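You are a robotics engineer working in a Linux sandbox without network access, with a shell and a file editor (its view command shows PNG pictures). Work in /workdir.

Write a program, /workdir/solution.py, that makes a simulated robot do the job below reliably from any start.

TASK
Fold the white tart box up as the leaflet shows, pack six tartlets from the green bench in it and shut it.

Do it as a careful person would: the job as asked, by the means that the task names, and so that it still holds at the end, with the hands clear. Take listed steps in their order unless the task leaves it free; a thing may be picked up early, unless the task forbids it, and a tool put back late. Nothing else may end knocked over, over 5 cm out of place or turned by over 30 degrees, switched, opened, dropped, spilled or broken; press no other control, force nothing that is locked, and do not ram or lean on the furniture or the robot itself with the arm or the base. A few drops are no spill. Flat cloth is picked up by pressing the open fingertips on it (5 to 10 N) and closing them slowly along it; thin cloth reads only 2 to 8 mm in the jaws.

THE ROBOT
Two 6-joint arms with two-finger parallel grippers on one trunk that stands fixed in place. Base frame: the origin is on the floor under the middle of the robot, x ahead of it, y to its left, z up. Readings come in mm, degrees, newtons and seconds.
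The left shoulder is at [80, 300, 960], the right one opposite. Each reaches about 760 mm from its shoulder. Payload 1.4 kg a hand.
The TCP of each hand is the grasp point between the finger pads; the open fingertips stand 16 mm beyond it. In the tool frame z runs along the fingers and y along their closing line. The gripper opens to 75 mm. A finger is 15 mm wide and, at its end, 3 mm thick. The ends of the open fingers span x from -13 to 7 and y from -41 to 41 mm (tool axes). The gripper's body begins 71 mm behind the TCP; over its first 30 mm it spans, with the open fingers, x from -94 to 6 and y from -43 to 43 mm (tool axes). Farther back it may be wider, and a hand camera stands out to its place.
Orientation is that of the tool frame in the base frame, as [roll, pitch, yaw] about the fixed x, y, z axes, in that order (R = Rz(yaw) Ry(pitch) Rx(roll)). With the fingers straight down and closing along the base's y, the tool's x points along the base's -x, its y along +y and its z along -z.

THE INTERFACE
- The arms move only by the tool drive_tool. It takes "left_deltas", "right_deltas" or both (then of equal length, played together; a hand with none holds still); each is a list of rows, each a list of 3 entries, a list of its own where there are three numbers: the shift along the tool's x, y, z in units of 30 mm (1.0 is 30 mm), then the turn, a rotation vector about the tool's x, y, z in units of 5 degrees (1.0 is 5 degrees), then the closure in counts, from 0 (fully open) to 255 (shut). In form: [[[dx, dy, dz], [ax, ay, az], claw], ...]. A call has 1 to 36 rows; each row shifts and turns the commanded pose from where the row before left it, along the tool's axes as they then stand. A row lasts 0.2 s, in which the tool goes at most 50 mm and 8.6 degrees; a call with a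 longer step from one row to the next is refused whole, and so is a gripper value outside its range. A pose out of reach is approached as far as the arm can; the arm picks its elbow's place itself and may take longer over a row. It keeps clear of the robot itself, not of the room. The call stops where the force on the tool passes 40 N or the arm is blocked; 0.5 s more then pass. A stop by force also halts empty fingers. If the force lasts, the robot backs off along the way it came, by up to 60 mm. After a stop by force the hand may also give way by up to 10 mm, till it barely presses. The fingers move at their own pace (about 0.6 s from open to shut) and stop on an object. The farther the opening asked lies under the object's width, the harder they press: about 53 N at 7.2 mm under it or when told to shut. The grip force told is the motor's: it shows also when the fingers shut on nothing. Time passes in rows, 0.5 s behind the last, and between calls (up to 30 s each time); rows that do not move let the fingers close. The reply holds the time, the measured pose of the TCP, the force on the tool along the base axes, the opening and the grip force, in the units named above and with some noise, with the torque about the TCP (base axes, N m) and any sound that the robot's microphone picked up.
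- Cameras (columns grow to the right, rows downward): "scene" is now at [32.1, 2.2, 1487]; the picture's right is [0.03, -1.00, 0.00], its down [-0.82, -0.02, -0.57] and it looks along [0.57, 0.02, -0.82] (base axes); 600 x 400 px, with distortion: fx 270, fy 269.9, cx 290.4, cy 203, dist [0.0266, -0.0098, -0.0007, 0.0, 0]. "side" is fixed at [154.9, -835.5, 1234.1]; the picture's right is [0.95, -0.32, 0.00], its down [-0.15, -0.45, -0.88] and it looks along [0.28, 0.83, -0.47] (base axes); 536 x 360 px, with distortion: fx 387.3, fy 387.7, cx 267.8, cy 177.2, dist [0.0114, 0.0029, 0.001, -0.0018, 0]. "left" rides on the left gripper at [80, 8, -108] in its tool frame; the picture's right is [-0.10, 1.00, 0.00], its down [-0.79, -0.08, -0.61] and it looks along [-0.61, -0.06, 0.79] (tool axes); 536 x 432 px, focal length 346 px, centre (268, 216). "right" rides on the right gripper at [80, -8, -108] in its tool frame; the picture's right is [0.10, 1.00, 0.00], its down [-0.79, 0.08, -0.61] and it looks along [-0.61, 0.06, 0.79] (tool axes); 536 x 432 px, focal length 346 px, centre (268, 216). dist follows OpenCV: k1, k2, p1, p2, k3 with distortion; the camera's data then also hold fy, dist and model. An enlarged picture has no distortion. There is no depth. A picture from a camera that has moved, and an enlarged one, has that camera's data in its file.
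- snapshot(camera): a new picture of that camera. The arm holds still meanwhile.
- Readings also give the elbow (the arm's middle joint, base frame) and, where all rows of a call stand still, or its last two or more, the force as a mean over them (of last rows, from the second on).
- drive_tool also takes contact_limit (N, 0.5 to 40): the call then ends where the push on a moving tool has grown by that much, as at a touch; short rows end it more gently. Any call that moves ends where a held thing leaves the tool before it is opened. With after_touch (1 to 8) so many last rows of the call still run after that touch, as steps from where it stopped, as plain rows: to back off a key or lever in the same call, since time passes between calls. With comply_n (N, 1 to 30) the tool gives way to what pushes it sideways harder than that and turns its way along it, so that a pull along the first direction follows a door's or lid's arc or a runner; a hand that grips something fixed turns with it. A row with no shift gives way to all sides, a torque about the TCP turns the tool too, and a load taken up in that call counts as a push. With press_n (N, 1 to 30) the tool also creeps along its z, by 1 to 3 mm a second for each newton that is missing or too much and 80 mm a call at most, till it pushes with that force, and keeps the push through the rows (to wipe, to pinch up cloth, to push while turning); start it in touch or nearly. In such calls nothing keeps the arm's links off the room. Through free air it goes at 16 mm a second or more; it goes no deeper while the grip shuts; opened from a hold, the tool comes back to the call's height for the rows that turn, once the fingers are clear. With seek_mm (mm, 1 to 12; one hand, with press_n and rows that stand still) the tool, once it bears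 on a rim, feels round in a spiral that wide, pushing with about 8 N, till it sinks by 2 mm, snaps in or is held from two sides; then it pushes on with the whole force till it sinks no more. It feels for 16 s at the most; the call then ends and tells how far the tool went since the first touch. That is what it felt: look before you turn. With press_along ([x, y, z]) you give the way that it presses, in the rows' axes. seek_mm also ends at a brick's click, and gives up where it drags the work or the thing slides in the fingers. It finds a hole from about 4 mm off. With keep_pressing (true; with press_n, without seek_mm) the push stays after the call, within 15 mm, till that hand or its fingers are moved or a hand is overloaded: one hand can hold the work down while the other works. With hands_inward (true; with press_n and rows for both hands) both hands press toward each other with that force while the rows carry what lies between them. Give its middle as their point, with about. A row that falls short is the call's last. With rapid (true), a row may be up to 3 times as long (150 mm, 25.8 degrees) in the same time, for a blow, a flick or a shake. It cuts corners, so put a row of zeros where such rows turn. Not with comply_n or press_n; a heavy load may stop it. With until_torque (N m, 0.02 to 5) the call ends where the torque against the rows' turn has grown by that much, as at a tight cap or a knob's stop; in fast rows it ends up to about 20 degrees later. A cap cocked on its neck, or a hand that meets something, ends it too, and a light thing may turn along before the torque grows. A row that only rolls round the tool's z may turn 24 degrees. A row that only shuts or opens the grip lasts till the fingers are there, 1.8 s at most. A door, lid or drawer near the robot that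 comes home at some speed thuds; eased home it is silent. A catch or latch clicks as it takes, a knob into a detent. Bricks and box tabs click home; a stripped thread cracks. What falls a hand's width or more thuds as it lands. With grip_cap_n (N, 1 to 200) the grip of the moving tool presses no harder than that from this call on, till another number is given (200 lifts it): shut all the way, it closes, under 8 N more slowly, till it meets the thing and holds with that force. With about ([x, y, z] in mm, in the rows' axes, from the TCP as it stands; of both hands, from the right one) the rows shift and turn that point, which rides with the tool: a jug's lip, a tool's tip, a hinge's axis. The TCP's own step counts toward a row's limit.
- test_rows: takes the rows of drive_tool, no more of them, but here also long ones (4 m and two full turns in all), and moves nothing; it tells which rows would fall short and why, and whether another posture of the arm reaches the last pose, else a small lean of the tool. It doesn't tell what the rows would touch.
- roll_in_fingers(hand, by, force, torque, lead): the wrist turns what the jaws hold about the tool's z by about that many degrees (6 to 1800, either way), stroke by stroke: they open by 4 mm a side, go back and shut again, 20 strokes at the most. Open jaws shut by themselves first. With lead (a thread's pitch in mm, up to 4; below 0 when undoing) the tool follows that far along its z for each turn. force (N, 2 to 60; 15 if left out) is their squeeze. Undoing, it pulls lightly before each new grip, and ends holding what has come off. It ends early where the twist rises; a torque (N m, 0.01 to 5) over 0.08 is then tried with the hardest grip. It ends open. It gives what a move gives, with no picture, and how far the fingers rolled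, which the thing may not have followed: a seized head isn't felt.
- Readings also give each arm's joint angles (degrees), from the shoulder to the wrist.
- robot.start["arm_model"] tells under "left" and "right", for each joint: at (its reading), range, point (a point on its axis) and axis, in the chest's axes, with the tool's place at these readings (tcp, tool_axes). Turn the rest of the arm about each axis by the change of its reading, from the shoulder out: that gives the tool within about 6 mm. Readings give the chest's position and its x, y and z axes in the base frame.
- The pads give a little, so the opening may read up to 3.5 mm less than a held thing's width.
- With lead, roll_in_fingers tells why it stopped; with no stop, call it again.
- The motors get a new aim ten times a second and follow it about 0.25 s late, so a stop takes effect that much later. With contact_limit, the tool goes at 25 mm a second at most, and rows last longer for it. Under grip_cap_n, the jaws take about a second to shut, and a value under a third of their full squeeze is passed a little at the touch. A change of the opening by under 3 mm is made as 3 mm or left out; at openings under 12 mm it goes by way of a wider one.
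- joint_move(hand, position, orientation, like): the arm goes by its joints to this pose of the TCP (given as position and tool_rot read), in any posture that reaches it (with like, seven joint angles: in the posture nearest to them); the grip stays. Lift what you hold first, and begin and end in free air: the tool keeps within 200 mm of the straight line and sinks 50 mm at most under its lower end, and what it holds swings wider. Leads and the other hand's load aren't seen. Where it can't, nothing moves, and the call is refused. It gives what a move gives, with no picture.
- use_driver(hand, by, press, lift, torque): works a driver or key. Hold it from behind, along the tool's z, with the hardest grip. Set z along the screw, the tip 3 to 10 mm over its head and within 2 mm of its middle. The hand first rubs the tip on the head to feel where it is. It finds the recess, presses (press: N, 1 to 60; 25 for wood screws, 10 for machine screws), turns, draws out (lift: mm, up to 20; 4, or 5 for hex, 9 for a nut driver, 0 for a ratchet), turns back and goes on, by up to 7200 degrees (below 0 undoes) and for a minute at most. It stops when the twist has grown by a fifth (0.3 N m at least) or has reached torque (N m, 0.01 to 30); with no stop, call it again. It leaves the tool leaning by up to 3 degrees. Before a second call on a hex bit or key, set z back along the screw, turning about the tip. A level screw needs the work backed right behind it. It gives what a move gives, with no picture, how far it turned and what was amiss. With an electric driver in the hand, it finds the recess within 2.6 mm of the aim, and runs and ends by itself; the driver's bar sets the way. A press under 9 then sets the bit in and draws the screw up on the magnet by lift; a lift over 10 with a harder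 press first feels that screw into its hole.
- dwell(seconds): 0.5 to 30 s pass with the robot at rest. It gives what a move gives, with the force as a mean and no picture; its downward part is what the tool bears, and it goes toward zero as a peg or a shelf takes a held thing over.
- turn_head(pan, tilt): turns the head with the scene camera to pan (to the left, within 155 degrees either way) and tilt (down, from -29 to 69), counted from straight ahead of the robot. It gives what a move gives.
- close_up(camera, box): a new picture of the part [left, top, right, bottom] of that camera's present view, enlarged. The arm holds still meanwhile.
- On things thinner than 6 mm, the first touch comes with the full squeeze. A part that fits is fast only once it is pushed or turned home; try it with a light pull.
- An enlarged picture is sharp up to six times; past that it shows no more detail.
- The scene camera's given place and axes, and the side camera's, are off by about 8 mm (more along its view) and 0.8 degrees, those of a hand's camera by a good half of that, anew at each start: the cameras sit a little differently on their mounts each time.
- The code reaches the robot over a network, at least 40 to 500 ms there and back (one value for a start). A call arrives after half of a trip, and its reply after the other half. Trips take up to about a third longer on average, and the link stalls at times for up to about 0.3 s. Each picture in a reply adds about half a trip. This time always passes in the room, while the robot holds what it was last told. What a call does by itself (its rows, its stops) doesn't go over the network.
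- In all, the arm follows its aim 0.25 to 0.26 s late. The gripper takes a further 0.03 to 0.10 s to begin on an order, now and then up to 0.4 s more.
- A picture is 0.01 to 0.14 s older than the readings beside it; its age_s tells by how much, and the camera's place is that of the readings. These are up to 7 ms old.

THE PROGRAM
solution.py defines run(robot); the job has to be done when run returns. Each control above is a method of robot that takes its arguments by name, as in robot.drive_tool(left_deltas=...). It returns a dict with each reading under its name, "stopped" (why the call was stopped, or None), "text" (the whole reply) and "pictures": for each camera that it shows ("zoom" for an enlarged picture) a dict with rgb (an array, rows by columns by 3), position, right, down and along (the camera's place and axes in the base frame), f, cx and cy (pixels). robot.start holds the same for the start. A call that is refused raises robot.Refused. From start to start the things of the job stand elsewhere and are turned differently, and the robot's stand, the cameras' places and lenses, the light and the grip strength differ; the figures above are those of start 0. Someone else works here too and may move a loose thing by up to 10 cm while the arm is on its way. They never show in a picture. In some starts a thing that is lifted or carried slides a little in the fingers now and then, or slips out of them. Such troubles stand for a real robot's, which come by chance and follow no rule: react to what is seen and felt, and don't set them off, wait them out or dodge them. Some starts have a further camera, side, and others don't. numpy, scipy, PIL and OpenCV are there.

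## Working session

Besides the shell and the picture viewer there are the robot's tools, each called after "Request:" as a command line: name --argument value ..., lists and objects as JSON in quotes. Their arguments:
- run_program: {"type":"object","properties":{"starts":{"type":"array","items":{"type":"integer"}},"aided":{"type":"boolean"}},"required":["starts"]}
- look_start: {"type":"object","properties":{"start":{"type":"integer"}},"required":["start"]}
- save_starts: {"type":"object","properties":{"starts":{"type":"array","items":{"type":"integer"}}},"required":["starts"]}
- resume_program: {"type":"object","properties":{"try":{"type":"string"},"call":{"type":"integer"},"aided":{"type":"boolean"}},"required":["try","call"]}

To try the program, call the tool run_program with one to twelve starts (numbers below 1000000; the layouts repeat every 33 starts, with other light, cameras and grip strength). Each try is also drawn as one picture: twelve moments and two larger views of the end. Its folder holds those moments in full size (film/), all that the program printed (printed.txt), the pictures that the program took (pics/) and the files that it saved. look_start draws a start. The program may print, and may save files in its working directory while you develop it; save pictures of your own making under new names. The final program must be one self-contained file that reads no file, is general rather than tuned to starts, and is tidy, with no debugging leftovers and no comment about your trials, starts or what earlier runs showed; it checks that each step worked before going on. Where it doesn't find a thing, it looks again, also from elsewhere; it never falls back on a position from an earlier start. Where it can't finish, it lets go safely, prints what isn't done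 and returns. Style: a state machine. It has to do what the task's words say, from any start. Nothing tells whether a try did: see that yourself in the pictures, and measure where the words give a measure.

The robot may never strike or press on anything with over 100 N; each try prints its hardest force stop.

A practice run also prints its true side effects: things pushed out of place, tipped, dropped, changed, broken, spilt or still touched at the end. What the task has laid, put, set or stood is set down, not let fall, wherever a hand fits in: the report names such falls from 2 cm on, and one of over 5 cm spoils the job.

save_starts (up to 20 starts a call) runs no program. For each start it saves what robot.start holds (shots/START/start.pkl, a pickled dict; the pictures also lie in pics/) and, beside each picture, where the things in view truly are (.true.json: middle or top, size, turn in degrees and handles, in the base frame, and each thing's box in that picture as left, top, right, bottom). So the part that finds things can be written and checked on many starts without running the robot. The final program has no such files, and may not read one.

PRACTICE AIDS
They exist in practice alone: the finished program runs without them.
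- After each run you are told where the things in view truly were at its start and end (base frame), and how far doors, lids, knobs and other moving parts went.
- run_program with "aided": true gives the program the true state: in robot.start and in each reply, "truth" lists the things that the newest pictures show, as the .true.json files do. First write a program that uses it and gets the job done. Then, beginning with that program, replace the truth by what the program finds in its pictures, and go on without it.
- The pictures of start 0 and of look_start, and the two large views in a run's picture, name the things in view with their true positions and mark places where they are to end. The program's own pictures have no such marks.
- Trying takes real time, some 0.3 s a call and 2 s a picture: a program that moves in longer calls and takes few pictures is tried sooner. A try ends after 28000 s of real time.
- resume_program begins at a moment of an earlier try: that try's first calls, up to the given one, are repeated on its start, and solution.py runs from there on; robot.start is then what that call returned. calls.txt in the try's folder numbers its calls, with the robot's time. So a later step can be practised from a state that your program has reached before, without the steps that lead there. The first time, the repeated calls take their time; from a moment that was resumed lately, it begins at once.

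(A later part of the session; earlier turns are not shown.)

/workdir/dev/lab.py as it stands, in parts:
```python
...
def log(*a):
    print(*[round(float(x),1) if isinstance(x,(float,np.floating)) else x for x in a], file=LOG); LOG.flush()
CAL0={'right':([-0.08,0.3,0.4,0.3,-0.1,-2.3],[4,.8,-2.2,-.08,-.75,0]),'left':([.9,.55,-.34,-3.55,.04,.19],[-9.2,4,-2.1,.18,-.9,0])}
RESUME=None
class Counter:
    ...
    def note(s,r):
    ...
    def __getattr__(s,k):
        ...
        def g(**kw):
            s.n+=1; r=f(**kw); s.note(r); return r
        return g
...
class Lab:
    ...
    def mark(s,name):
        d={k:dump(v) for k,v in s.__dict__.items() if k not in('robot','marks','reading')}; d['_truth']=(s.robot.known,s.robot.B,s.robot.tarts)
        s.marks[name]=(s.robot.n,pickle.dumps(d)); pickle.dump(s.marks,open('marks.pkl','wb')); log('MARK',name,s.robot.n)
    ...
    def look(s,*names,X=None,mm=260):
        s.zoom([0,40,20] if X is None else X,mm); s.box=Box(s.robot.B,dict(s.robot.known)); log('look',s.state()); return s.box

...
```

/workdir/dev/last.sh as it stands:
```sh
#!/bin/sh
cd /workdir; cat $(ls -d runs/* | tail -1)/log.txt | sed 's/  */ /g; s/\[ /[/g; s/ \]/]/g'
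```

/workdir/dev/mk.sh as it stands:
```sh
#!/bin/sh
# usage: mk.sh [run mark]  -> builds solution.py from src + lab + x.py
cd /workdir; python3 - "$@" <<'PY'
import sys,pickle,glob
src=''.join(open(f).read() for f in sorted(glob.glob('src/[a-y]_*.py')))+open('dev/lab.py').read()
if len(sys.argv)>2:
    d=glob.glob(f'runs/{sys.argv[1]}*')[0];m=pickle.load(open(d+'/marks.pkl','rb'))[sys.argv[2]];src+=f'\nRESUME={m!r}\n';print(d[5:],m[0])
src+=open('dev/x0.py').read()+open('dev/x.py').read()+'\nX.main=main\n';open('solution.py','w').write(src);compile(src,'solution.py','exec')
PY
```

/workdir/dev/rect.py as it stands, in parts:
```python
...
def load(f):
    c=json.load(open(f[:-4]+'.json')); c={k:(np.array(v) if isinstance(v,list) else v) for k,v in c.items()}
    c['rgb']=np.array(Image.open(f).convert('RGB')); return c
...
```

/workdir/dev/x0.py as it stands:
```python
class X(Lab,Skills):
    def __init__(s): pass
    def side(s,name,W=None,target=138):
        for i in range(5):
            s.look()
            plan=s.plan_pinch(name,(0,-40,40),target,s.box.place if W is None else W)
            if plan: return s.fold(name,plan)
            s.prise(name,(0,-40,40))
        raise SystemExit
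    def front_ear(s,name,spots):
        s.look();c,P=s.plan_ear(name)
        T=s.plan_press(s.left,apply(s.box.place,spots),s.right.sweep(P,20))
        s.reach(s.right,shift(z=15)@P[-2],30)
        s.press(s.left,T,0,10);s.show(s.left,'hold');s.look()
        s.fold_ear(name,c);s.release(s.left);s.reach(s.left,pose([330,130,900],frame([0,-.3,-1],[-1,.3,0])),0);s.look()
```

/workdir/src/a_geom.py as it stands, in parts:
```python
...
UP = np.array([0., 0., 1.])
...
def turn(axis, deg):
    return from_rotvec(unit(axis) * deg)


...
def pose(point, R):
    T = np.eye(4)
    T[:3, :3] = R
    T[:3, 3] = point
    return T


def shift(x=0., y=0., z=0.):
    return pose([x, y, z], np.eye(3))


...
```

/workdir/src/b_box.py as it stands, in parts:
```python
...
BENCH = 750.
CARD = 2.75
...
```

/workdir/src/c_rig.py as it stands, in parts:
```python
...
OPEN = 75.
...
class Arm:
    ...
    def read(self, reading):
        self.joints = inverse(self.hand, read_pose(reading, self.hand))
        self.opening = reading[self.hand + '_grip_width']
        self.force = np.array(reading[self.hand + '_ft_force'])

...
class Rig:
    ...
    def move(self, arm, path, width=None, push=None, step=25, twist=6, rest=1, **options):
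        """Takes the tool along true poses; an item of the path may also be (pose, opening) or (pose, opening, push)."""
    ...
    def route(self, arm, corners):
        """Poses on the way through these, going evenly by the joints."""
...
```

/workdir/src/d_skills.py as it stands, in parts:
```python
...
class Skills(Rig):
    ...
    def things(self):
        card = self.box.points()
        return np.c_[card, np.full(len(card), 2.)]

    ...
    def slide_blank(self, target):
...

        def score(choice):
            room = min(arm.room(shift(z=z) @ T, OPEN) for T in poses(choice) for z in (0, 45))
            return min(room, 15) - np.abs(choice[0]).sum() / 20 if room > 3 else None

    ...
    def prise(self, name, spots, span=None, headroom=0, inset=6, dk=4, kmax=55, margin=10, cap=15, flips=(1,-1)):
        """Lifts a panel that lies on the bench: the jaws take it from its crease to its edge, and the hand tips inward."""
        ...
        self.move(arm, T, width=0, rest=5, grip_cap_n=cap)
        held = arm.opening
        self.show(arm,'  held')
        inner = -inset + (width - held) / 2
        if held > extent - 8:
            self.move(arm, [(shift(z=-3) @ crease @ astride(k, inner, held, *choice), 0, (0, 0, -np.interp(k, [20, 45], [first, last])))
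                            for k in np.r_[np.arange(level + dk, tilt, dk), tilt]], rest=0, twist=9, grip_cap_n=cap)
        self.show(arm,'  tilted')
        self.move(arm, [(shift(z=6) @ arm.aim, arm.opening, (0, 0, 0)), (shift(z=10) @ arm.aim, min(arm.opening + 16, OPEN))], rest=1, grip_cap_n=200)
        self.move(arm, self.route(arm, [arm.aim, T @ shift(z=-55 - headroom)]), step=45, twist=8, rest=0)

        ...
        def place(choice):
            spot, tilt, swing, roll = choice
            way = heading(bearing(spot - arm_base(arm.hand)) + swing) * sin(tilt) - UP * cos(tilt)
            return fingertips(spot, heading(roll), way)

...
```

View /workdir/start0/pics/000_scene.png

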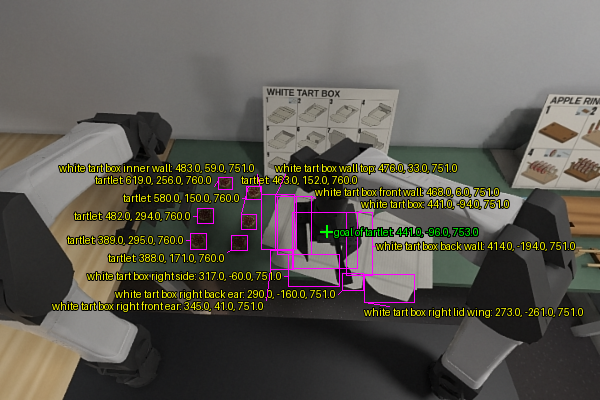

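```bash
cd /workdir && dev/last.sh; ls runs | tail -5; ls pics; python3 -c "
import json;d=json.load(open('shots/0/pics/000_scene.true.json'));
for t in (d if isinstance(d,list) else d.get('things',d)): print(t)" | cut -c1-260
```

```text
look box[371. -223.] y178 t0 
prise far side 0.0 (0, 0, 1) 10
 held r tips [-152.3 2.3 -5.6] [-98.4 2.4 -2.6] err [-0.1 2.2 -2.] F [2. -1. 26.] w 54.0 g 12 tilt [0.3 0.1 0.1] box[373. -223.] y178 t0 
 tilted r tips [-147.6 0.3 6.7] [-94.7 0.5 -1.7] err [3.5 0.3 -1.9] F [-9. 1. 17.] w 53.6 g 10 tilt [0. -0.9 0.2] box[373. -223.] y178 t0 fs=14
look box[370. -223.] y178 t0 
prise far side 0.0 (0, 0, -1) 10
 held r tips [-99.4 -1.2 -2.1] [-151.9 -1.8 -5.] err [-1.4 -1.7 -1.4] F [-0. -0. 26.] w 52.5 g 9 tilt [0.3 0.2 0.6] box[373. -223.] y178 t0 
 tilted r tips [-96.9 -1.2 -1.1] [-148.4 -1.6 7.5] err [1.1 -1.3 -1.1] F [-8. 0. 17.] w 52.2 g 14 tilt [-0.8 -0.5 0.6] box[373. -223.] y178 t0 fs=14
look box[368. -224.] y178 t0 
prise far side 0.1 (0, 0, 1) 20
 held r tips [-152.2 1.6 -5.9] [-98.3 1.8 -3.] err [0.1 1.5 -2.3] F [2. 0. 26.] w 54.0 g 12 tilt [0.4 0.1 0.2] box[370. -224.] y178 t0 
 tilted r tips [-123.9 -0.7 6.3] [-95.6 -0.3 -2.3] err [16.1 1.5 -6.7] F [-2. -1. 19.] w 29.6 g 0 tilt [0.7 -3.2 -0.5] box[367. -224.] y177 t0 
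look box[366. -224.] y178 t0 
prise far side 0.0 (0, 0, 1) 30
 held r tips [-152.9 -1. -5.9] [-100.8 -0. -3.] err [-1.6 1.5 -2.3] F [2. -0. 26.] w 52.2 g 10 tilt [0.2 0. 0.1] box[368. -224.] y177 t0 
 tilted r tips [-127.6 -1.2 13.] [-97.9 -0.9 -2.2] err [10.3 1. -7.1] F [-4. 2. 17.] w 33.3 g 0 tilt [0.2 -2.8 -0.4] box[366. -224.] y177 t0 fs=3
look box[365. -224.] y177 t0 fs=3
036_start0
037_start0
038_start0
039_start0
040_start0
{'name': 'white tart box', 'centre': [441.0, -94.0, 751.0], 'size': [208.0, 158.0, 3.0], 'yaw': 165.0, 'tilt': 0, 'foot_top_z': [750.0, 753.0], 'box': [292, 212, 357, 268]}
{'name': 'tartlet', 'centre': [388.0, 171.0, 760.0], 'size': [49.0, 49.0, 19.0], 'yaw': -89.0, 'tilt': 0, 'foot_top_z': [750.0, 769.0], 'box': [231, 235, 247, 250]}
{'name': 'white tart box inside', 'top': [441.0, -96.0, 753.0], 'size': [181.0, 121.0], 'yaw': 165.0}
{'name': 'tartlet', 'centre': [389.0, 295.0, 760.0], 'size': [49.0, 49.0, 19.0], 'yaw': -41.0, 'tilt': 0, 'foot_top_z': [750.0, 769.0], 'box': [190, 233, 206, 249]}
{'name': 'tartlet', 'centre': [580.0, 150.0, 760.0], 'size': [49.0, 49.0, 19.0], 'yaw': 87.0, 'tilt': 0, 'foot_top_z': [750.0, 769.0], 'box': [246, 186, 261, 199]}
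{'name': 'tartlet', 'centre': [463.0, 152.0, 760.0], 'size': [49.0, 49.0, 19.0], 'yaw': -25.0, 'tilt': 0, 'foot_top_z': [750.0, 769.0], 'box': [241, 214, 256, 229]}
{'name': 'tartlet', 'centre': [619.0, 256.0, 760.0], 'size': [49.0, 49.0, 19.0], 'yaw': 123.0, 'tilt': 0, 'foot_top_z': [750.0, 769.0], 'box': [218, 177, 232, 189]}
{'name': 'tartlet', 'centre': [482.0, 294.0, 760.0], 'size': [49.0, 49.0, 19.0], 'yaw': 22.0, 'tilt': 0, 'foot_top_z': [750.0, 769.0], 'box': [197, 208, 213, 223]}
{'name': 'white tart box right side', 'centre': [317.0, -60.0, 751.0], 'moves': 'turns', 'axis': [0.26, 0.96, 0.0], 'pivot': [341.0, -67.0, 751.0], 'now': 0.0, 'shut_open': [90.0, 0.0], 'box': [288, 254, 339, 286]}
{'name': 'white tart box right back ear', 'centre': [290.0, -160.0, 751.0], 'handles': [[288.0, -181.0, 751.0]], 'moves': 'turns', 'axis': [-0.96, 0.26, 0.0], 'pivot': [296.0, -133.0, 751.0], 'now': 0.0, 'shut_open': [90.0, 0.0], 'box': [342, 273, 363, 290]}
{'name': 'white tart box right front ear', 'centre': [345.0, 41.0, 751.0], 'handles': [[355.0, 62.0, 751.0]], 'moves': 'turns', 'axis': [0.96, -0.26, 0.0], 'pivot': [336.0, 13.0, 751.0], 'now': -0.0, 'shut_open': [90.0, 0.0], 'box': [270, 250, 293, 269]}
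{'name': 'white tart box back wall', 'centre': [414.0, -194.0, 751.0], 'moves': 'turns', 'axis': [-0.96, 0.26, 0.0], 'pivot': [420.0, -170.0, 751.0], 'now': -0.0, 'shut_open': [90.0, 0.0], 'box': [346, 212, 372, 275]}
{'name': 'white tart box right lid wing', 'centre': [273.0, -261.0, 751.0], 'handles': [[256.0, -268.0, 751.0]], 'moves': 'turns', 'axis': [0.26, 0.96, 0.0], 'pivot': [292.0, -263.0, 751.0], 'now': 0.0, 'shut_open': [90.0, 0.0], 'box': [364, 274, 414, 302]}
{'name': 'white tart box front wall', 'centre': [468.0, 6.0, 751.0], 'moves': 'turns', 'axis': [0.96, -0.26, 0.0], 'pivot': [462.0, -18.0, 751.0], 'now': -0.0, 'shut_open': [90.0, 0.0], 'box': [277, 196, 311, 254]}
{'name': 'white tart box wall top', 'centre': [476.0, 33.0, 751.0], 'moves': 'turns', 'axis': [0.96, -0.26, 0.0], 'pivot': [475.0, 30.0, 751.0], 'now': -0.0, 'shut_open': [90.0, 0.0], 'box': [275, 196, 296, 249]}
{'name': 'white tart box inner wall', 'centre': [483.0, 59.0, 751.0], 'handles': [[487.0, 75.0, 751.0]], 'moves': 'turns', 'axis': [0.96, -0.26, 0.0], 'pivot': [476.0, 36.0, 751.0], 'now': -0.0, 'shut_open': [90.0, 0.0], 'box': [261, 194, 294, 249]}
```

```bash
cd /workdir && cat > dev/x.py <<'E'
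def main(s):
    W=pose([372,-230,750],turn(UP,180))
    s.side('far side',W);s.look();s.mark('far')
    s.front_ear('far front ear',[[35,-150,CARD]]);s.mark('ear1')
    s.front_ear('near front ear',[[-60,-150,CARD]]);s.mark('ear2')
E
dev/mk.sh 038 near
```

```text
038_start0 25
```

Request:
resume_program --try "038_start0" --call 25 --aided true

```text
start 0: the program ran to its end; ended at 132 s after 34 calls; force stops 0; side effects: none; picture: runs/041_start0/film.png
truly, at the start (base frame, mm): white tart box middle [441.0, -94.0, 751.0], turned 165.0 degrees; tartlet middle [388.0, 171.0, 760.0], turned -89.0 degrees; white tart box inside top [441.0, -96.0, 753.0], turned 165.0 degrees; tartlet middle [389.0, 295.0, 760.0], turned -41.0 degrees; tartlet middle [580.0, 150.0, 760.0], turned 87.0 degrees; tartlet middle [463.0, 152.0, 760.0], turned -25.0 degrees; tartlet middle [619.0, 256.0, 760.0], turned 123.0 degrees; tartlet middle [482.0, 294.0, 760.0], turned 22.0 degrees; white tart box right side middle [317.0, -60.0, 751.0], turned to 0.0 degrees (shut 90.0, open 0.0); white tart box right back ear middle [290.0, -160.0, 751.0], turned to 0.0 degrees (shut 90.0, open 0.0); white tart box right front ear middle [345.0, 41.0, 751.0], turned to -0.0 degrees (shut 90.0, open 0.0); white tart box back wall middle [414.0, -194.0, 751.0], turned to -0.0 degrees (shut 90.0, open 0.0); white tart box right lid wing middle [273.0, -261.0, 751.0], turned to 0.0 degrees (shut 90.0, open 0.0); white tart box front wall middle [468.0, 6.0, 751.0], turned to -0.0 degrees (shut 90.0, open 0.0); white tart box wall top middle [476.0, 33.0, 751.0], turned to -0.0 degrees (shut 90.0, open 0.0); white tart box inner wall middle [483.0, 59.0, 751.0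], turned to -0.0 degrees (shut 90.0, open 0.0)
truly, at the end (base frame, mm): white tart box middle [489.0, -206.0, 752.0], turned 179.0 degrees; tartlet middle [388.0, 171.0, 760.0], turned -89.0 degrees; white tart box inside top [489.0, -207.0, 753.0], turned 179.0 degrees; tartlet middle [389.0, 295.0, 760.0], turned -41.0 degrees; tartlet middle [580.0, 150.0, 760.0], turned 87.0 degrees; tartlet middle [463.0, 152.0, 760.0], turned -25.0 degrees; tartlet middle [619.0, 256.0, 760.0], turned 123.0 degrees; tartlet middle [482.0, 294.0, 760.0], turned 22.0 degrees; white tart box left side middle [612.0, -208.0, 768.0], turned to 41.4 degrees (shut 90.0, open 0.0); white tart box left back ear middle [610.0, -311.0, 768.0], turned to 0.0 degrees (shut 90.0, open 0.0); white tart box back wall middle [488.0, -309.0, 751.0], turned to 0.0 degrees (shut 90.0, open 0.0); white tart box left front ear middle [613.0, -103.0, 768.0], turned to 0.0 degrees (shut 90.0, open 0.0); white tart box front wall middle [491.0, -102.0, 752.0], turned to -0.0 degrees (shut 90.0, open 0.0); white tart box left lid wing middle [604.0, -413.0, 752.0], turned to 0.1 degrees (shut 90.0, open 0.0); white tart box lid middle [486.0, -408.0, 752.0], turned to 0.0 degrees (shut 90.0, open 0.0); white tart box right side middle [378.0, -204.0, 775.0], turned to 72.1 degrees (shut 90.0, open 0.0)
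truly, parts that move: white tart box right side turns from 90 (shut) to 0 (open) degrees: 0 at the start, 0 to 73.3 on the way, 72.1 at the end; white tart box right back ear turns from 90 (shut) to 0 (open) degrees: 0 at the start, -1.1 to 0 on the way, -1.1 at the end; white tart box right front ear turns from 90 (shut) to 0 (open) degrees: -0 at the start, -1.1 to -0 on the way, -1.1 at the end; white tart box back wall turns from 90 (shut) to 0 (open) degrees: -0 at the start, -0 to -0 on the way, 0 at the end; white tart box right lid wing turns from 90 (shut) to 0 (open) degrees: 0 at the start, 0 to 0 on the way, 0 at the end; white tart box front wall turns from 90 (shut) to 0 (open) degrees: -0 at the start, -0 to 0.2 on the way, -0 at the end; white tart box wall top turns from 90 (shut) to 0 (open) degrees: -0 at the start, -0 to -0 on the way, 0 at the end; white tart box inner wall turns from 90 (shut) to 0 (open) degrees: -0 at the start, -0 to -0 on the way, -0 at the end
```

```bash
cd /workdir && dev/last.sh
```

```text
look box[371. -223.] y178 t0 ns=73
prise far side 0.0 (0, 0, -1) 55
 held r tips [-101.8 -0.6 -1.8] [-152.8 -1. -4.6] err [-0.5 -1. -1.1] F [0. -0. 25.] w 51.1 g 14 tilt [0.3 0.2 0.4] box[374. -223.] y178 t0 ns=73
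 tilted r tips [-101.3 0.5 -0.5] [-107.6 0.3 7.3] err [12.9 0.4 -16.5] F [-1. 0. 16.] w 10.0 g 0 tilt [1.1 -3.7 0.7] box[372. -223.] y178 t0 ns=73 fs=10
look box[370. -224.] y178 t0 ns=73 fs=8
prise far side 7.7 (0, 0, -1) 55
 held r tips [-101.1 -1.8 -1.9] [-152.4 -1.6 -4.7] err [-1.1 -2. -1.2] F [1. 1. 26.] w 51.4 g 12 tilt [0.5 0.3 -0.2] box[374. -224.] y178 t0 ns=73 fs=8
 tilted r tips [-100.5 -0.2 -1.4] [-126.8 -0.5 34.4] err [2.9 -0.5 -4.] F [-0. -0. 19.] w 44.4 g 11 tilt [0.4 -1.3 0.] box[372. -224.] y178 t0 ns=73 fs=65
look box[431. -210.] y179 t0 ns=72 fs=28
prise far side 27.7 (-40, 0, 1) 55
 held r tips [-147. 41.6 -3.3] [-106. 41.8 -0.9] err [-1.2 1.6 -0.] F [-4. -0. 18.] w 41.1 g 11 tilt [0.2 0.1 0.3] box[433. -210.] y179 t0 ns=72 fs=28
 tilted r tips [-122.3 38.4 30.9] [-102. 38.6 2.3] err [3.3 -1.3 0.1] F [4. 2. 19.] w 35.1 g 11 tilt [-0.1 -0.4 0.9] box[434. -210.] y179 t0 ns=72 fs=91
look box[489. -206.] y179 t0 ns=72 fs=41
FAILED Setback('no pose of the hand will do for lifting the far side') ['main:786', 'side:776', 'prise:572', 'best:492']
```

```bash
cd /workdir && python3 - <<'E'
p='src/d_skills.py';s=open(p).read()
s=s.replace("""self.move(arm, [(shift(z=6) @ arm.aim, arm.opening, (0, 0, 0)), (shift(z=10) @ arm.aim, min(arm.opening + 16, OPEN))], rest=1, grip_cap_n=200)""",
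"""self.move(arm, [(shift(z=6) @ arm.aim, None, (0, 0, 0)), (shift(z=10) @ arm.aim, min(arm.opening + 16, OPEN))],
                  width=min(arm.opening + 4, OPEN), rest=1, grip_cap_n=200)""")
open(p,'w').write(s)
E
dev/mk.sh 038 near
```

```text
038_start0 25
```

Request:
resume_program --try "038_start0" --call 25 --aided true

```text
start 0: the program ran to its end; ended at 174 s after 58 calls; force stops 0; side effects: none; picture: runs/042_start0/film.png
truly, at the start (base frame, mm): white tart box middle [441.0, -94.0, 751.0], turned 165.0 degrees; tartlet middle [388.0, 171.0, 760.0], turned -89.0 degrees; white tart box inside top [441.0, -96.0, 753.0], turned 165.0 degrees; tartlet middle [389.0, 295.0, 760.0], turned -41.0 degrees; tartlet middle [580.0, 150.0, 760.0], turned 87.0 degrees; tartlet middle [463.0, 152.0, 760.0], turned -25.0 degrees; tartlet middle [619.0, 256.0, 760.0], turned 123.0 degrees; tartlet middle [482.0, 294.0, 760.0], turned 22.0 degrees; white tart box right side middle [317.0, -60.0, 751.0], turned to 0.0 degrees (shut 90.0, open 0.0); white tart box right back ear middle [290.0, -160.0, 751.0], turned to 0.0 degrees (shut 90.0, open 0.0); white tart box right front ear middle [345.0, 41.0, 751.0], turned to -0.0 degrees (shut 90.0, open 0.0); white tart box back wall middle [414.0, -194.0, 751.0], turned to -0.0 degrees (shut 90.0, open 0.0); white tart box right lid wing middle [273.0, -261.0, 751.0], turned to 0.0 degrees (shut 90.0, open 0.0); white tart box front wall middle [468.0, 6.0, 751.0], turned to -0.0 degrees (shut 90.0, open 0.0); white tart box wall top middle [476.0, 33.0, 751.0], turned to -0.0 degrees (shut 90.0, open 0.0); white tart box inner wall middle [483.0, 59.0, 751.0], turned to -0.0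 degrees (shut 90.0, open 0.0)
truly, at the end (base frame, mm): white tart box middle [387.0, -246.0, 752.0], turned 175.0 degrees; tartlet middle [388.0, 171.0, 760.0], turned -89.0 degrees; white tart box inside top [387.0, -248.0, 753.0], turned 175.0 degrees; tartlet middle [389.0, 295.0, 760.0], turned -41.0 degrees; tartlet middle [580.0, 150.0, 760.0], turned 87.0 degrees; tartlet middle [463.0, 152.0, 760.0], turned -25.0 degrees; tartlet middle [619.0, 256.0, 760.0], turned 123.0 degrees; tartlet middle [482.0, 294.0, 760.0], turned 22.0 degrees; white tart box left front ear middle [482.0, -170.0, 785.0], turned to 74.0 degrees (shut 90.0, open 0.0); white tart box left side middle [501.0, -256.0, 774.0], turned to 66.9 degrees (shut 90.0, open 0.0); white tart box front wall middle [397.0, -143.0, 752.0], turned to -0.2 degrees (shut 90.0, open 0.0); white tart box wall top middle [399.0, -115.0, 752.0], turned to 0.0 degrees (shut 90.0, open 0.0); white tart box inner wall middle [402.0, -88.0, 752.0], turned to 0.2 degrees (shut 90.0, open 0.0); white tart box left back ear middle [491.0, -359.0, 774.0], turned to -0.3 degrees (shut 90.0, open 0.0); white tart box right front ear middle [279.0, -131.0, 772.0], turned to -1.4 degrees (shut 90.0, open 0.0); white tart box right side middle [270.0, -235.0, 772.0], turned to 56.6 degrees (shut 90.0, open 0.0)
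truly, parts that move: white tart box right side turns from 90 (shut) to 0 (open) degrees: 0 at the start, 0 to 73.3 on the way, 56.6 at the end; white tart box right back ear turns from 90 (shut) to 0 (open) degrees: 0 at the start, -1.1 to 0 on the way, -1.1 at the end; white tart box right front ear turns from 90 (shut) to 0 (open) degrees: -0 at the start, -9.1 to -0 on the way, -1.4 at the end; white tart box back wall turns from 90 (shut) to 0 (open) degrees: -0 at the start, -0 to 0.3 on the way, -0 at the end; white tart box right lid wing turns from 90 (shut) to 0 (open) degrees: 0 at the start, 0 to 0 on the way, 0 at the end; white tart box front wall turns from 90 (shut) to 0 (open) degrees: -0 at the start, -0.5 to 0.8 on the way, -0.2 at the end; white tart box wall top turns from 90 (shut) to 0 (open) degrees: -0 at the start, -0.1 to -0 on the way, 0 at the end; white tart box inner wall turns from 90 (shut) to 0 (open) degrees: -0 at the start, -0 to 0.4 on the way, 0.2 at the end
```

```bash
cd /workdir && dev/last.sh
```

```text
look box[371. -223.] y178 t0 ns=73
prise far side 0.0 (0, 0, -1) 55
 held r tips [-101.4 0.5 -2.5] [-151.7 0.6 -5.5] err [0.1 1.5 -1.9] F [-1. -1. 25.] w 50.3 g 11 tilt [-0.3 -0.1 -0.1] box[374. -224.] y178 t0 ns=73
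 tilted r tips [-102.6 0.1 -0.8] [-107.7 -0.1 5.6] err [12.3 0.9 -17.1] F [-0. -0. 16.] w 8.1 g 0 tilt [1.2 -3.7 0.7] box[372. -224.] y178 t0 ns=73 fs=8
look box[369. -224.] y178 t0 ns=73 fs=8
prise far side 7.6 (0, 0, -1) 55
 held r tips [-104.6 0.3 -1.7] [-153. 0.9 -4.5] err [-1.1 0.5 -1.] F [4. 1. 25.] w 48.5 g 14 tilt [0.2 0.1 -0.7] box[371. -224.] y178 t0 ns=73 fs=8
 tilted r tips [-100.7 1.6 -1.6] [-126.7 1.4 34.3] err [4.5 1.2 -3.1] F [1. -0. 22.] w 44.4 g 11 tilt [0.7 -0.9 -0.6] box[370. -224.] y178 t0 ns=73 fs=65
look box[430. -206.] y176 t0 ns=72 fs=29
fold far side {'start': 80.9, 'top': np.int64(130), 'depth': np.float64(13.81649985677349), 'width': np.float64(58.29732262528668), 'choice': (40, -30, 1)}
shut r tips [-114.6 -40.7 32.6] [-111.6 -40.8 33.1] err [-2.4 -5.7 17.4] F [-12. 2. 0.] w 3.0 g 16 tilt [-2.8 -0. -0.8] box[426. -202.] y177 t0 ns=72 fs=78
top r tips [-87. -38.2 24.6] [-85.1 -38.2 22.9] err [-1.4 -6.5 11.2] F [-0. -0. 8.] w 2.6 g 16 tilt [-2.3 1.7 1.6] box[382. -221.] y180 t0 ns=72 fs=131
look box[378. -229.] y180 t0 ns=72 fs=68
MARK far 60
look box[378. -229.] y180 t0 ns=72 fs=68
far front ear 0.0 (12, 86, 1, 0) 8.8
hold l tips [58.3 -161.6 0.8] [58.3 -161.6 0.8] err [0.2 -0.4 1.1] F [1. -1. 15.] w 0.0 g 40 tilt [-0.2 -0.2 -0.1] box[381. -246.] y173 t1 ns=58 nfe=-9 fs=67
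look box[381. -246.] y173 t1 ns=58 nfe=-9 fs=67
shut r tips [-101.2 -116.2 25.4] [-99. -115.8 25.5] err [-3.5 -3.4 -3.4] F [-13. -4. 0.] w 2.2 g 53 tilt [-0.8 0.6 -0.4] box[384. -247.] y174 t0 ns=57 nfe=-5 fs=86 ffe=11
top r tips [-81.2 -46.9 27.1] [-83. -45.5 26.9] err [-0.1 -6.2 -2.6] F [-12. -6. -3.] w 2.2 g 53 tilt [-0.4 0.4 -5.4] box[387. -246.] y175 t0 ns=56 nfe=-4 fs=86 ffe=140
look box[387. -246.] y175 t0 ns=57 fs=67 ffe=74
MARK ear1 82
look box[387. -246.] y175 t0 ns=57 fs=67 ffe=74
near front ear -1.4 (0, 86, 1, 0) 10.0
FAILED Setback('no pose of the hand will do for holding the box') ['main:789', 'front_ear:781', 'plan_press:660', 'best:492']
```

```bash
cd /workdir && cat runs/042_start0/calls.txt | cut -c1-150 | sed -n 36,50p; ls runs/042_start0 runs/042_start0/film runs/042_start0/pics
```

```text
36 80.4 s drive_tool
37 80.5 s close_up
38 82.3 s drive_tool
39 83.5 s drive_tool
40 84.8 s drive_tool
41 86.1 s drive_tool
42 87.3 s drive_tool
43 90.0 s drive_tool
44 96.7 s drive_tool
45 100.4 s drive_tool
46 102.5 s drive_tool
47 105.0 s drive_tool
48 105.2 s close_up
49 111.9 s drive_tool
50 113.0 s drive_tool
runs/042_start0:
calls.txt
film
film.png
log.txt
marks.pkl
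pics
printed.txt
solution.py

runs/042_start0/film:
00_54s.png
01_65s.png
02_72s.png
03_84s.png
04_90s.png
05_103s.png
06_112s.png
07_129s.png
08_139s.png
09_155s.png
10_163s.png
11_174s.png

runs/042_start0/pics:
036_zoom.json
036_zoom.png
051_zoom.json
051_zoom.png
066_zoom.json
066_zoom.png
081_zoom.json
081_zoom.png
082_zoom.json
082_zoom.png
090_zoom.json
090_zoom.png
108_zoom.json
108_zoom.png
109_zoom.json
109_zoom.png
```

View /workdir/runs/042_start0/film.png

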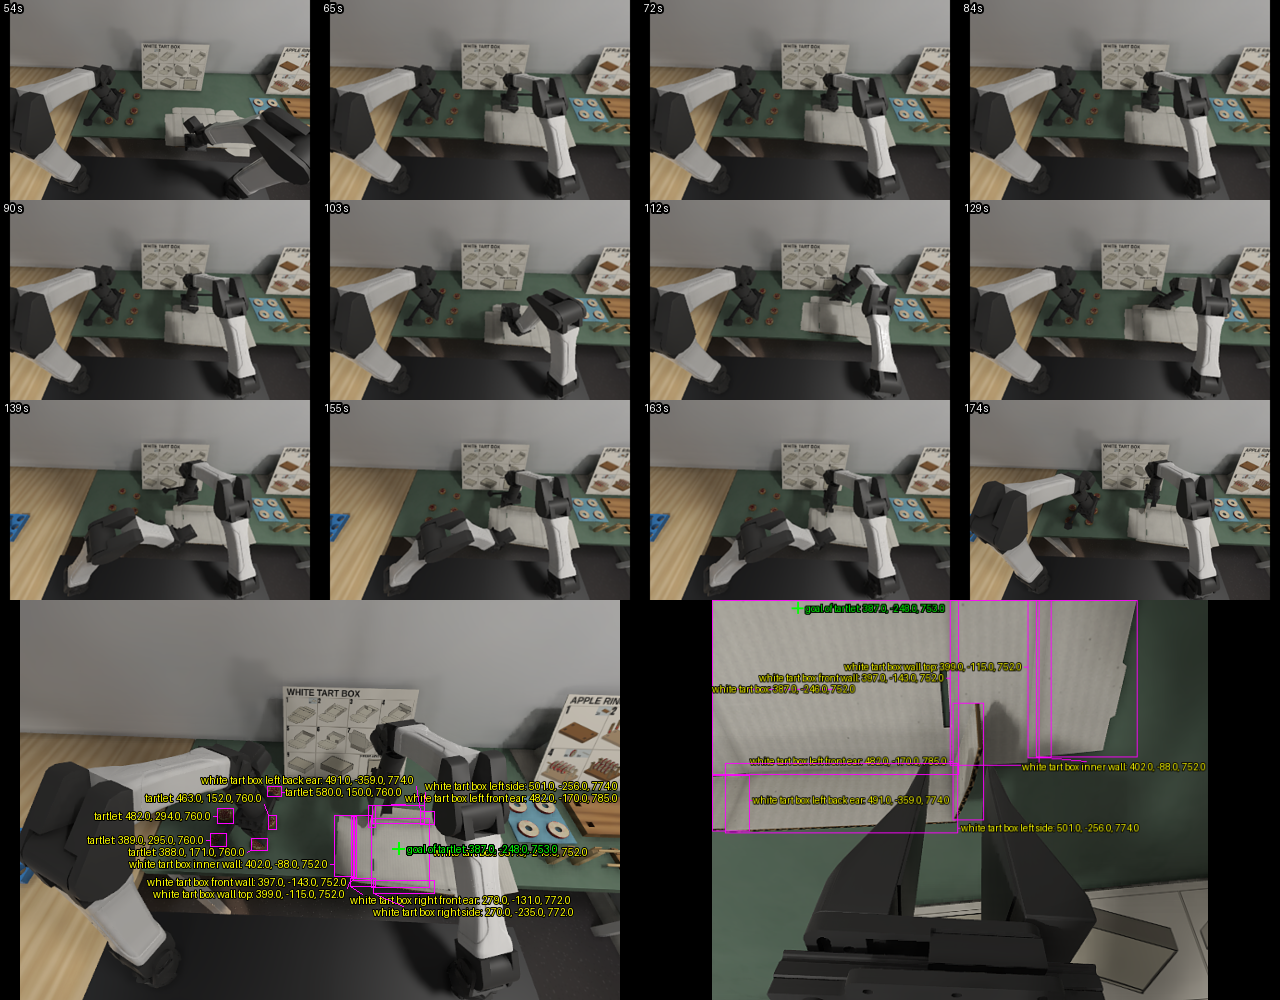

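```bash
cd /workdir && python3 - <<'E'
p='dev/lab.py';s=open(p).read()
s=s.replace("""s.n+=1; r=f(**kw); s.note(r); return r""","""s.n+=1; B=s.B; r=f(**kw); s.note(r)
            if B is not None and np.linalg.norm(s.B[:3,3]-B[:3,3])>TRACE:
                import traceback
                log('  ~moved',(s.B[:2,3]-B[:2,3]).round(),k,[f.name+':'+str(f.lineno) for f in traceback.extract_stack() if f.name not in('g','send','move','run','main','<module>','withdraw') and 'solution' in f.filename][-2:])
            return r""").replace("RESUME=None","RESUME=None;TRACE=8")
open(p,'w').write(s)
p='src/d_skills.py';s=open(p).read()
s=s.replace("""        def score(choice):
            T = place(choice)
            room = arm.room(T, 0, obstacles)""","""        things = self.things()
        obstacles = np.vstack([obstacles, things[things[:, 2] > BENCH + 12]])

        def score(choice):
            T = place(choice)
            room = arm.room(T, 0, obstacles)""")
open(p,'w').write(s)
E
cat > dev/x.py <<'E'
def main(s):
    for i in range(2):
        s.look();s.prise('far side',(0,))
    s.look()
E
dev/mk.sh 038 near
```

```text
038_start0 25
```

Request:
resume_program --try "038_start0" --call 25 --aided true

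```text
start 0: the program ran to its end; ended at 103 s after 22 calls; force stops 0; side effects: none; picture: runs/043_start0/film.png
truly, at the start (base frame, mm): white tart box middle [441.0, -94.0, 751.0], turned 165.0 degrees; tartlet middle [388.0, 171.0, 760.0], turned -89.0 degrees; white tart box inside top [441.0, -96.0, 753.0], turned 165.0 degrees; tartlet middle [389.0, 295.0, 760.0], turned -41.0 degrees; tartlet middle [580.0, 150.0, 760.0], turned 87.0 degrees; tartlet middle [463.0, 152.0, 760.0], turned -25.0 degrees; tartlet middle [619.0, 256.0, 760.0], turned 123.0 degrees; tartlet middle [482.0, 294.0, 760.0], turned 22.0 degrees; white tart box right side middle [317.0, -60.0, 751.0], turned to 0.0 degrees (shut 90.0, open 0.0); white tart box right back ear middle [290.0, -160.0, 751.0], turned to 0.0 degrees (shut 90.0, open 0.0); white tart box right front ear middle [345.0, 41.0, 751.0], turned to -0.0 degrees (shut 90.0, open 0.0); white tart box back wall middle [414.0, -194.0, 751.0], turned to -0.0 degrees (shut 90.0, open 0.0); white tart box right lid wing middle [273.0, -261.0, 751.0], turned to 0.0 degrees (shut 90.0, open 0.0); white tart box front wall middle [468.0, 6.0, 751.0], turned to -0.0 degrees (shut 90.0, open 0.0); white tart box wall top middle [476.0, 33.0, 751.0], turned to -0.0 degrees (shut 90.0, open 0.0); white tart box inner wall middle [483.0, 59.0, 751.0], turned to -0.0 degrees (shut 90.0, open 0.0)
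truly, at the end (base frame, mm): white tart box middle [431.0, -210.0, 752.0], turned 178.0 degrees; tartlet middle [388.0, 171.0, 760.0], turned -89.0 degrees; white tart box inside top [430.0, -211.0, 753.0], turned 178.0 degrees; tartlet middle [389.0, 295.0, 760.0], turned -41.0 degrees; tartlet middle [580.0, 150.0, 760.0], turned 87.0 degrees; tartlet middle [463.0, 152.0, 760.0], turned -25.0 degrees; tartlet middle [619.0, 256.0, 760.0], turned 123.0 degrees; tartlet middle [482.0, 294.0, 760.0], turned 22.0 degrees; white tart box left side middle [556.0, -214.0, 763.0], turned to 28.3 degrees (shut 90.0, open 0.0); white tart box left back ear middle [552.0, -317.0, 763.0], turned to 0.1 degrees (shut 90.0, open 0.0); white tart box back wall middle [427.0, -313.0, 752.0], turned to -0.0 degrees (shut 90.0, open 0.0); white tart box left front ear middle [560.0, -109.0, 763.0], turned to 0.0 degrees (shut 90.0, open 0.0); white tart box front wall middle [434.0, -106.0, 752.0], turned to 0.1 degrees (shut 90.0, open 0.0); white tart box wall top middle [435.0, -78.0, 752.0], turned to -0.0 degrees (shut 90.0, open 0.0); white tart box right side middle [319.0, -206.0, 775.0], turned to 72.4 degrees (shut 90.0, open 0.0); white tart box inner wall middle [436.0, -51.0, 752.0], turned to -0.0 degrees (shut 90.0, open 0.0)
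truly, parts that move: white tart box right side turns from 90 (shut) to 0 (open) degrees: 0 at the start, 0 to 73.3 on the way, 72.4 at the end; white tart box right back ear turns from 90 (shut) to 0 (open) degrees: 0 at the start, -1.1 to 0 on the way, -1.1 at the end; white tart box right front ear turns from 90 (shut) to 0 (open) degrees: -0 at the start, -1.1 to -0 on the way, -1.1 at the end; white tart box back wall turns from 90 (shut) to 0 (open) degrees: -0 at the start, -0 to -0 on the way, -0 at the end; white tart box right lid wing turns from 90 (shut) to 0 (open) degrees: 0 at the start, 0 to 0 on the way, 0 at the end; white tart box front wall turns from 90 (shut) to 0 (open) degrees: -0 at the start, -0 to 0.3 on the way, 0.1 at the end; white tart box wall top turns from 90 (shut) to 0 (open) degrees: -0 at the start, -0 to -0 on the way, -0 at the end; white tart box inner wall turns from 90 (shut) to 0 (open) degrees: -0 at the start, -0 to -0 on the way, -0 at the end
```

```bash
cd /workdir && dev/last.sh; grep -n "arm.opening + 16" solution.py
```

```text
look box[371. -223.] y178 t0 ns=73
prise far side 0.0 (0, 0, -1) 55
 held r tips [-102.3 -1.7 -2.] [-153.6 -2. -4.8] err [-0.2 -2. -1.3] F [5. 1. 26.] w 51.4 g 10 tilt [0.2 0.2 0.4] box[373. -223.] y178 t0 ns=73
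 tilted r tips [-100.9 0.1 -0.6] [-106.9 -0.2 6.9] err [13.3 -0.1 -16.8] F [-0. -1. 15.] w 9.6 g 0 tilt [1.3 -3.8 0.8] box[372. -223.] y178 t0 ns=73 fs=8
look box[370. -224.] y178 t0 ns=73 fs=7
prise far side 6.9 (0, 0, -1) 55
 held r tips [-102.7 -0.5 -1.7] [-153.3 -0.8 -4.5] err [-0.3 -0.7 -1.] F [2. 1. 25.] w 50.7 g 13 tilt [0. 0.1 0.3] box[372. -224.] y178 t0 ns=73 fs=7
 tilted r tips [-100.6 0.9 -1.5] [-126.9 0.6 34.8] err [4. 0.5 -3.7] F [1. -1. 19.] w 44.8 g 14 tilt [0.8 -0.9 -0.5] box[371. -224.] y178 t0 ns=73 fs=64
 ~moved [62. 14.] drive_tool ['prise:593']
look box[431. -210.] y178 t0 ns=72 fs=28
591:        self.move(arm, [(shift(z=6) @ arm.aim, None, (0, 0, 0)), (shift(z=10) @ arm.aim, min(arm.opening + 16, OPEN))],
```

```bash
cd /workdir && python3 - <<'E'
p='src/d_skills.py';s=open(p).read()
s=s.replace("""        self.move(arm, self.route(arm, [arm.aim, T @ shift(z=-55 - headroom)]), step=45, twist=8, rest=0)""","""        self.move(arm, T @ shift(z=-55 - headroom), twist=8, rest=0)""")
open(p,'w').write(s)
E
cat > dev/x.py <<'E'
def main(s):
    W=pose([372,-230,750],turn(UP,180))
    s.side('far side',W);s.look();s.mark('far')
    s.front_ear('far front ear',[[35,-150,CARD],[0,-150,CARD],[-30,-150,CARD]]);s.mark('ear1')
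    s.front_ear('near front ear',[[-60,-150,CARD],[-30,-155,CARD],[0,-155,CARD]]);s.mark('ear2')
E
dev/mk.sh 038 near
```

```text
038_start0 25
```

Request:
resume_program --try "038_start0" --call 25 --aided true

```text
start 0: the program ran to its end; ended at 119 s after 29 calls; force stops 1, the hardest at 40 N; side effects: none; picture: runs/044_start0/film.png
truly, at the start (base frame, mm): white tart box middle [441.0, -94.0, 751.0], turned 165.0 degrees; tartlet middle [388.0, 171.0, 760.0], turned -89.0 degrees; white tart box inside top [441.0, -96.0, 753.0], turned 165.0 degrees; tartlet middle [389.0, 295.0, 760.0], turned -41.0 degrees; tartlet middle [580.0, 150.0, 760.0], turned 87.0 degrees; tartlet middle [463.0, 152.0, 760.0], turned -25.0 degrees; tartlet middle [619.0, 256.0, 760.0], turned 123.0 degrees; tartlet middle [482.0, 294.0, 760.0], turned 22.0 degrees; white tart box right side middle [317.0, -60.0, 751.0], turned to 0.0 degrees (shut 90.0, open 0.0); white tart box right back ear middle [290.0, -160.0, 751.0], turned to 0.0 degrees (shut 90.0, open 0.0); white tart box right front ear middle [345.0, 41.0, 751.0], turned to -0.0 degrees (shut 90.0, open 0.0); white tart box back wall middle [414.0, -194.0, 751.0], turned to -0.0 degrees (shut 90.0, open 0.0); white tart box right lid wing middle [273.0, -261.0, 751.0], turned to 0.0 degrees (shut 90.0, open 0.0); white tart box front wall middle [468.0, 6.0, 751.0], turned to -0.0 degrees (shut 90.0, open 0.0); white tart box wall top middle [476.0, 33.0, 751.0], turned to -0.0 degrees (shut 90.0, open 0.0); white tart box inner wall middle [483.0, 59.0, 751.0], turned to -0.0 degrees (shut 90.0, open 0.0)
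truly, at the end (base frame, mm): white tart box middle [361.0, -225.0, 752.0], turned 178.0 degrees; tartlet middle [388.0, 171.0, 760.0], turned -89.0 degrees; white tart box inside top [361.0, -227.0, 753.0], turned 178.0 degrees; tartlet middle [389.0, 295.0, 760.0], turned -41.0 degrees; tartlet middle [580.0, 150.0, 760.0], turned 87.0 degrees; tartlet middle [463.0, 152.0, 760.0], turned -25.0 degrees; tartlet middle [619.0, 256.0, 760.0], turned 123.0 degrees; tartlet middle [482.0, 294.0, 760.0], turned 22.0 degrees; white tart box left side middle [485.0, -229.0, 765.0], turned to 33.0 degrees (shut 90.0, open 0.0); white tart box left front ear middle [488.0, -124.0, 765.0], turned to 0.0 degrees (shut 90.0, open 0.0); white tart box left back ear middle [482.0, -332.0, 765.0], turned to 0.1 degrees (shut 90.0, open 0.0); white tart box front wall middle [364.0, -121.0, 752.0], turned to 0.1 degrees (shut 90.0, open 0.0); white tart box back wall middle [358.0, -329.0, 752.0], turned to -0.0 degrees (shut 90.0, open 0.0); white tart box wall top middle [365.0, -93.0, 752.0], turned to -0.0 degrees (shut 90.0, open 0.0); white tart box inner wall middle [365.0, -66.0, 752.0], turned to 0.0 degrees (shut 90.0, open 0.0); white tart box left lid wing middle [473.0, -434.0, 752.0], turned to 0.0 degrees (shut 90.0, open 0.0)
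truly, parts that move: white tart box right side turns from 90 (shut) to 0 (open) degrees: 0 at the start, 0 to 73.3 on the way, 72.7 at the end; white tart box right back ear turns from 90 (shut) to 0 (open) degrees: 0 at the start, -1.1 to 0 on the way, -1.1 at the end; white tart box right front ear turns from 90 (shut) to 0 (open) degrees: -0 at the start, -1.1 to -0 on the way, -1.1 at the end; white tart box back wall turns from 90 (shut) to 0 (open) degrees: -0 at the start, -0 to -0 on the way, -0 at the end; white tart box right lid wing turns from 90 (shut) to 0 (open) degrees: 0 at the start, 0 to 0 on the way, 0 at the end; white tart box front wall turns from 90 (shut) to 0 (open) degrees: -0 at the start, -0 to 0.1 on the way, 0.1 at the end; white tart box wall top turns from 90 (shut) to 0 (open) degrees: -0 at the start, -0 to -0 on the way, -0 at the end; white tart box inner wall turns from 90 (shut) to 0 (open) degrees: -0 at the start, -0 to -0 on the way, 0 at the end
```

```bash
cd /workdir && dev/last.sh
```

```text
look box[371. -223.] y178 t0 ns=73
prise far side 0.0 (0, 0, -1) 55
 held r tips [-101.6 -1.1 -2.] [-153. -1.5 -4.8] err [-0.5 -1.5 -1.3] F [1. -0. 26.] w 51.4 g 10 tilt [0.3 0.3 0.4] box[374. -223.] y178 t0 ns=73
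 tilted r tips [-100.9 0.1 -1.2] [-108.8 -0.2 8.6] err [12.3 -0.1 -16.2] F [0. -0. 16.] w 12.6 g 0 tilt [1.1 -4. 0.8] box[372. -223.] y178 t0 ns=73 fs=8
look box[370. -224.] y178 t0 ns=73 fs=8
prise far side 7.6 (0, 0, -1) 55
 held r tips [-104.3 -0.7 -2.] [-152.7 -0.9 -4.8] err [-1.9 -0.9 -1.3] F [1. -1. 25.] w 48.5 g 14 tilt [-0.3 -0.1 0.2] box[373. -224.] y178 t0 ns=73 fs=8
 tilted r tips [-100.9 -0.8 -1.6] [-127. -1.1 34.4] err [3.2 -1.1 -3.] F [-0. -0. 20.] w 44.4 g 11 tilt [0.4 -1. 0.] box[372. -224.] y178 t0 ns=73 fs=66
look box[370. -225.] y178 t0 ns=73 fs=31
fold far side {'start': 82.6, 'top': 138, 'depth': np.float64(8.662358976415636), 'width': np.float64(58.29732262528668), 'choice': (0, 0, 1)}
 ~moved [-9. 0.] drive_tool ['side:783', 'fold:635']
FAILED Setback('stopped in row 4 (right hand): the force on the tool passed its limit at 40 N (the readings are from after the stop); the commanded pose is now the measured one') ['main:794', 'side:783', 'fold:635', 'move:422', 'send:398']
```

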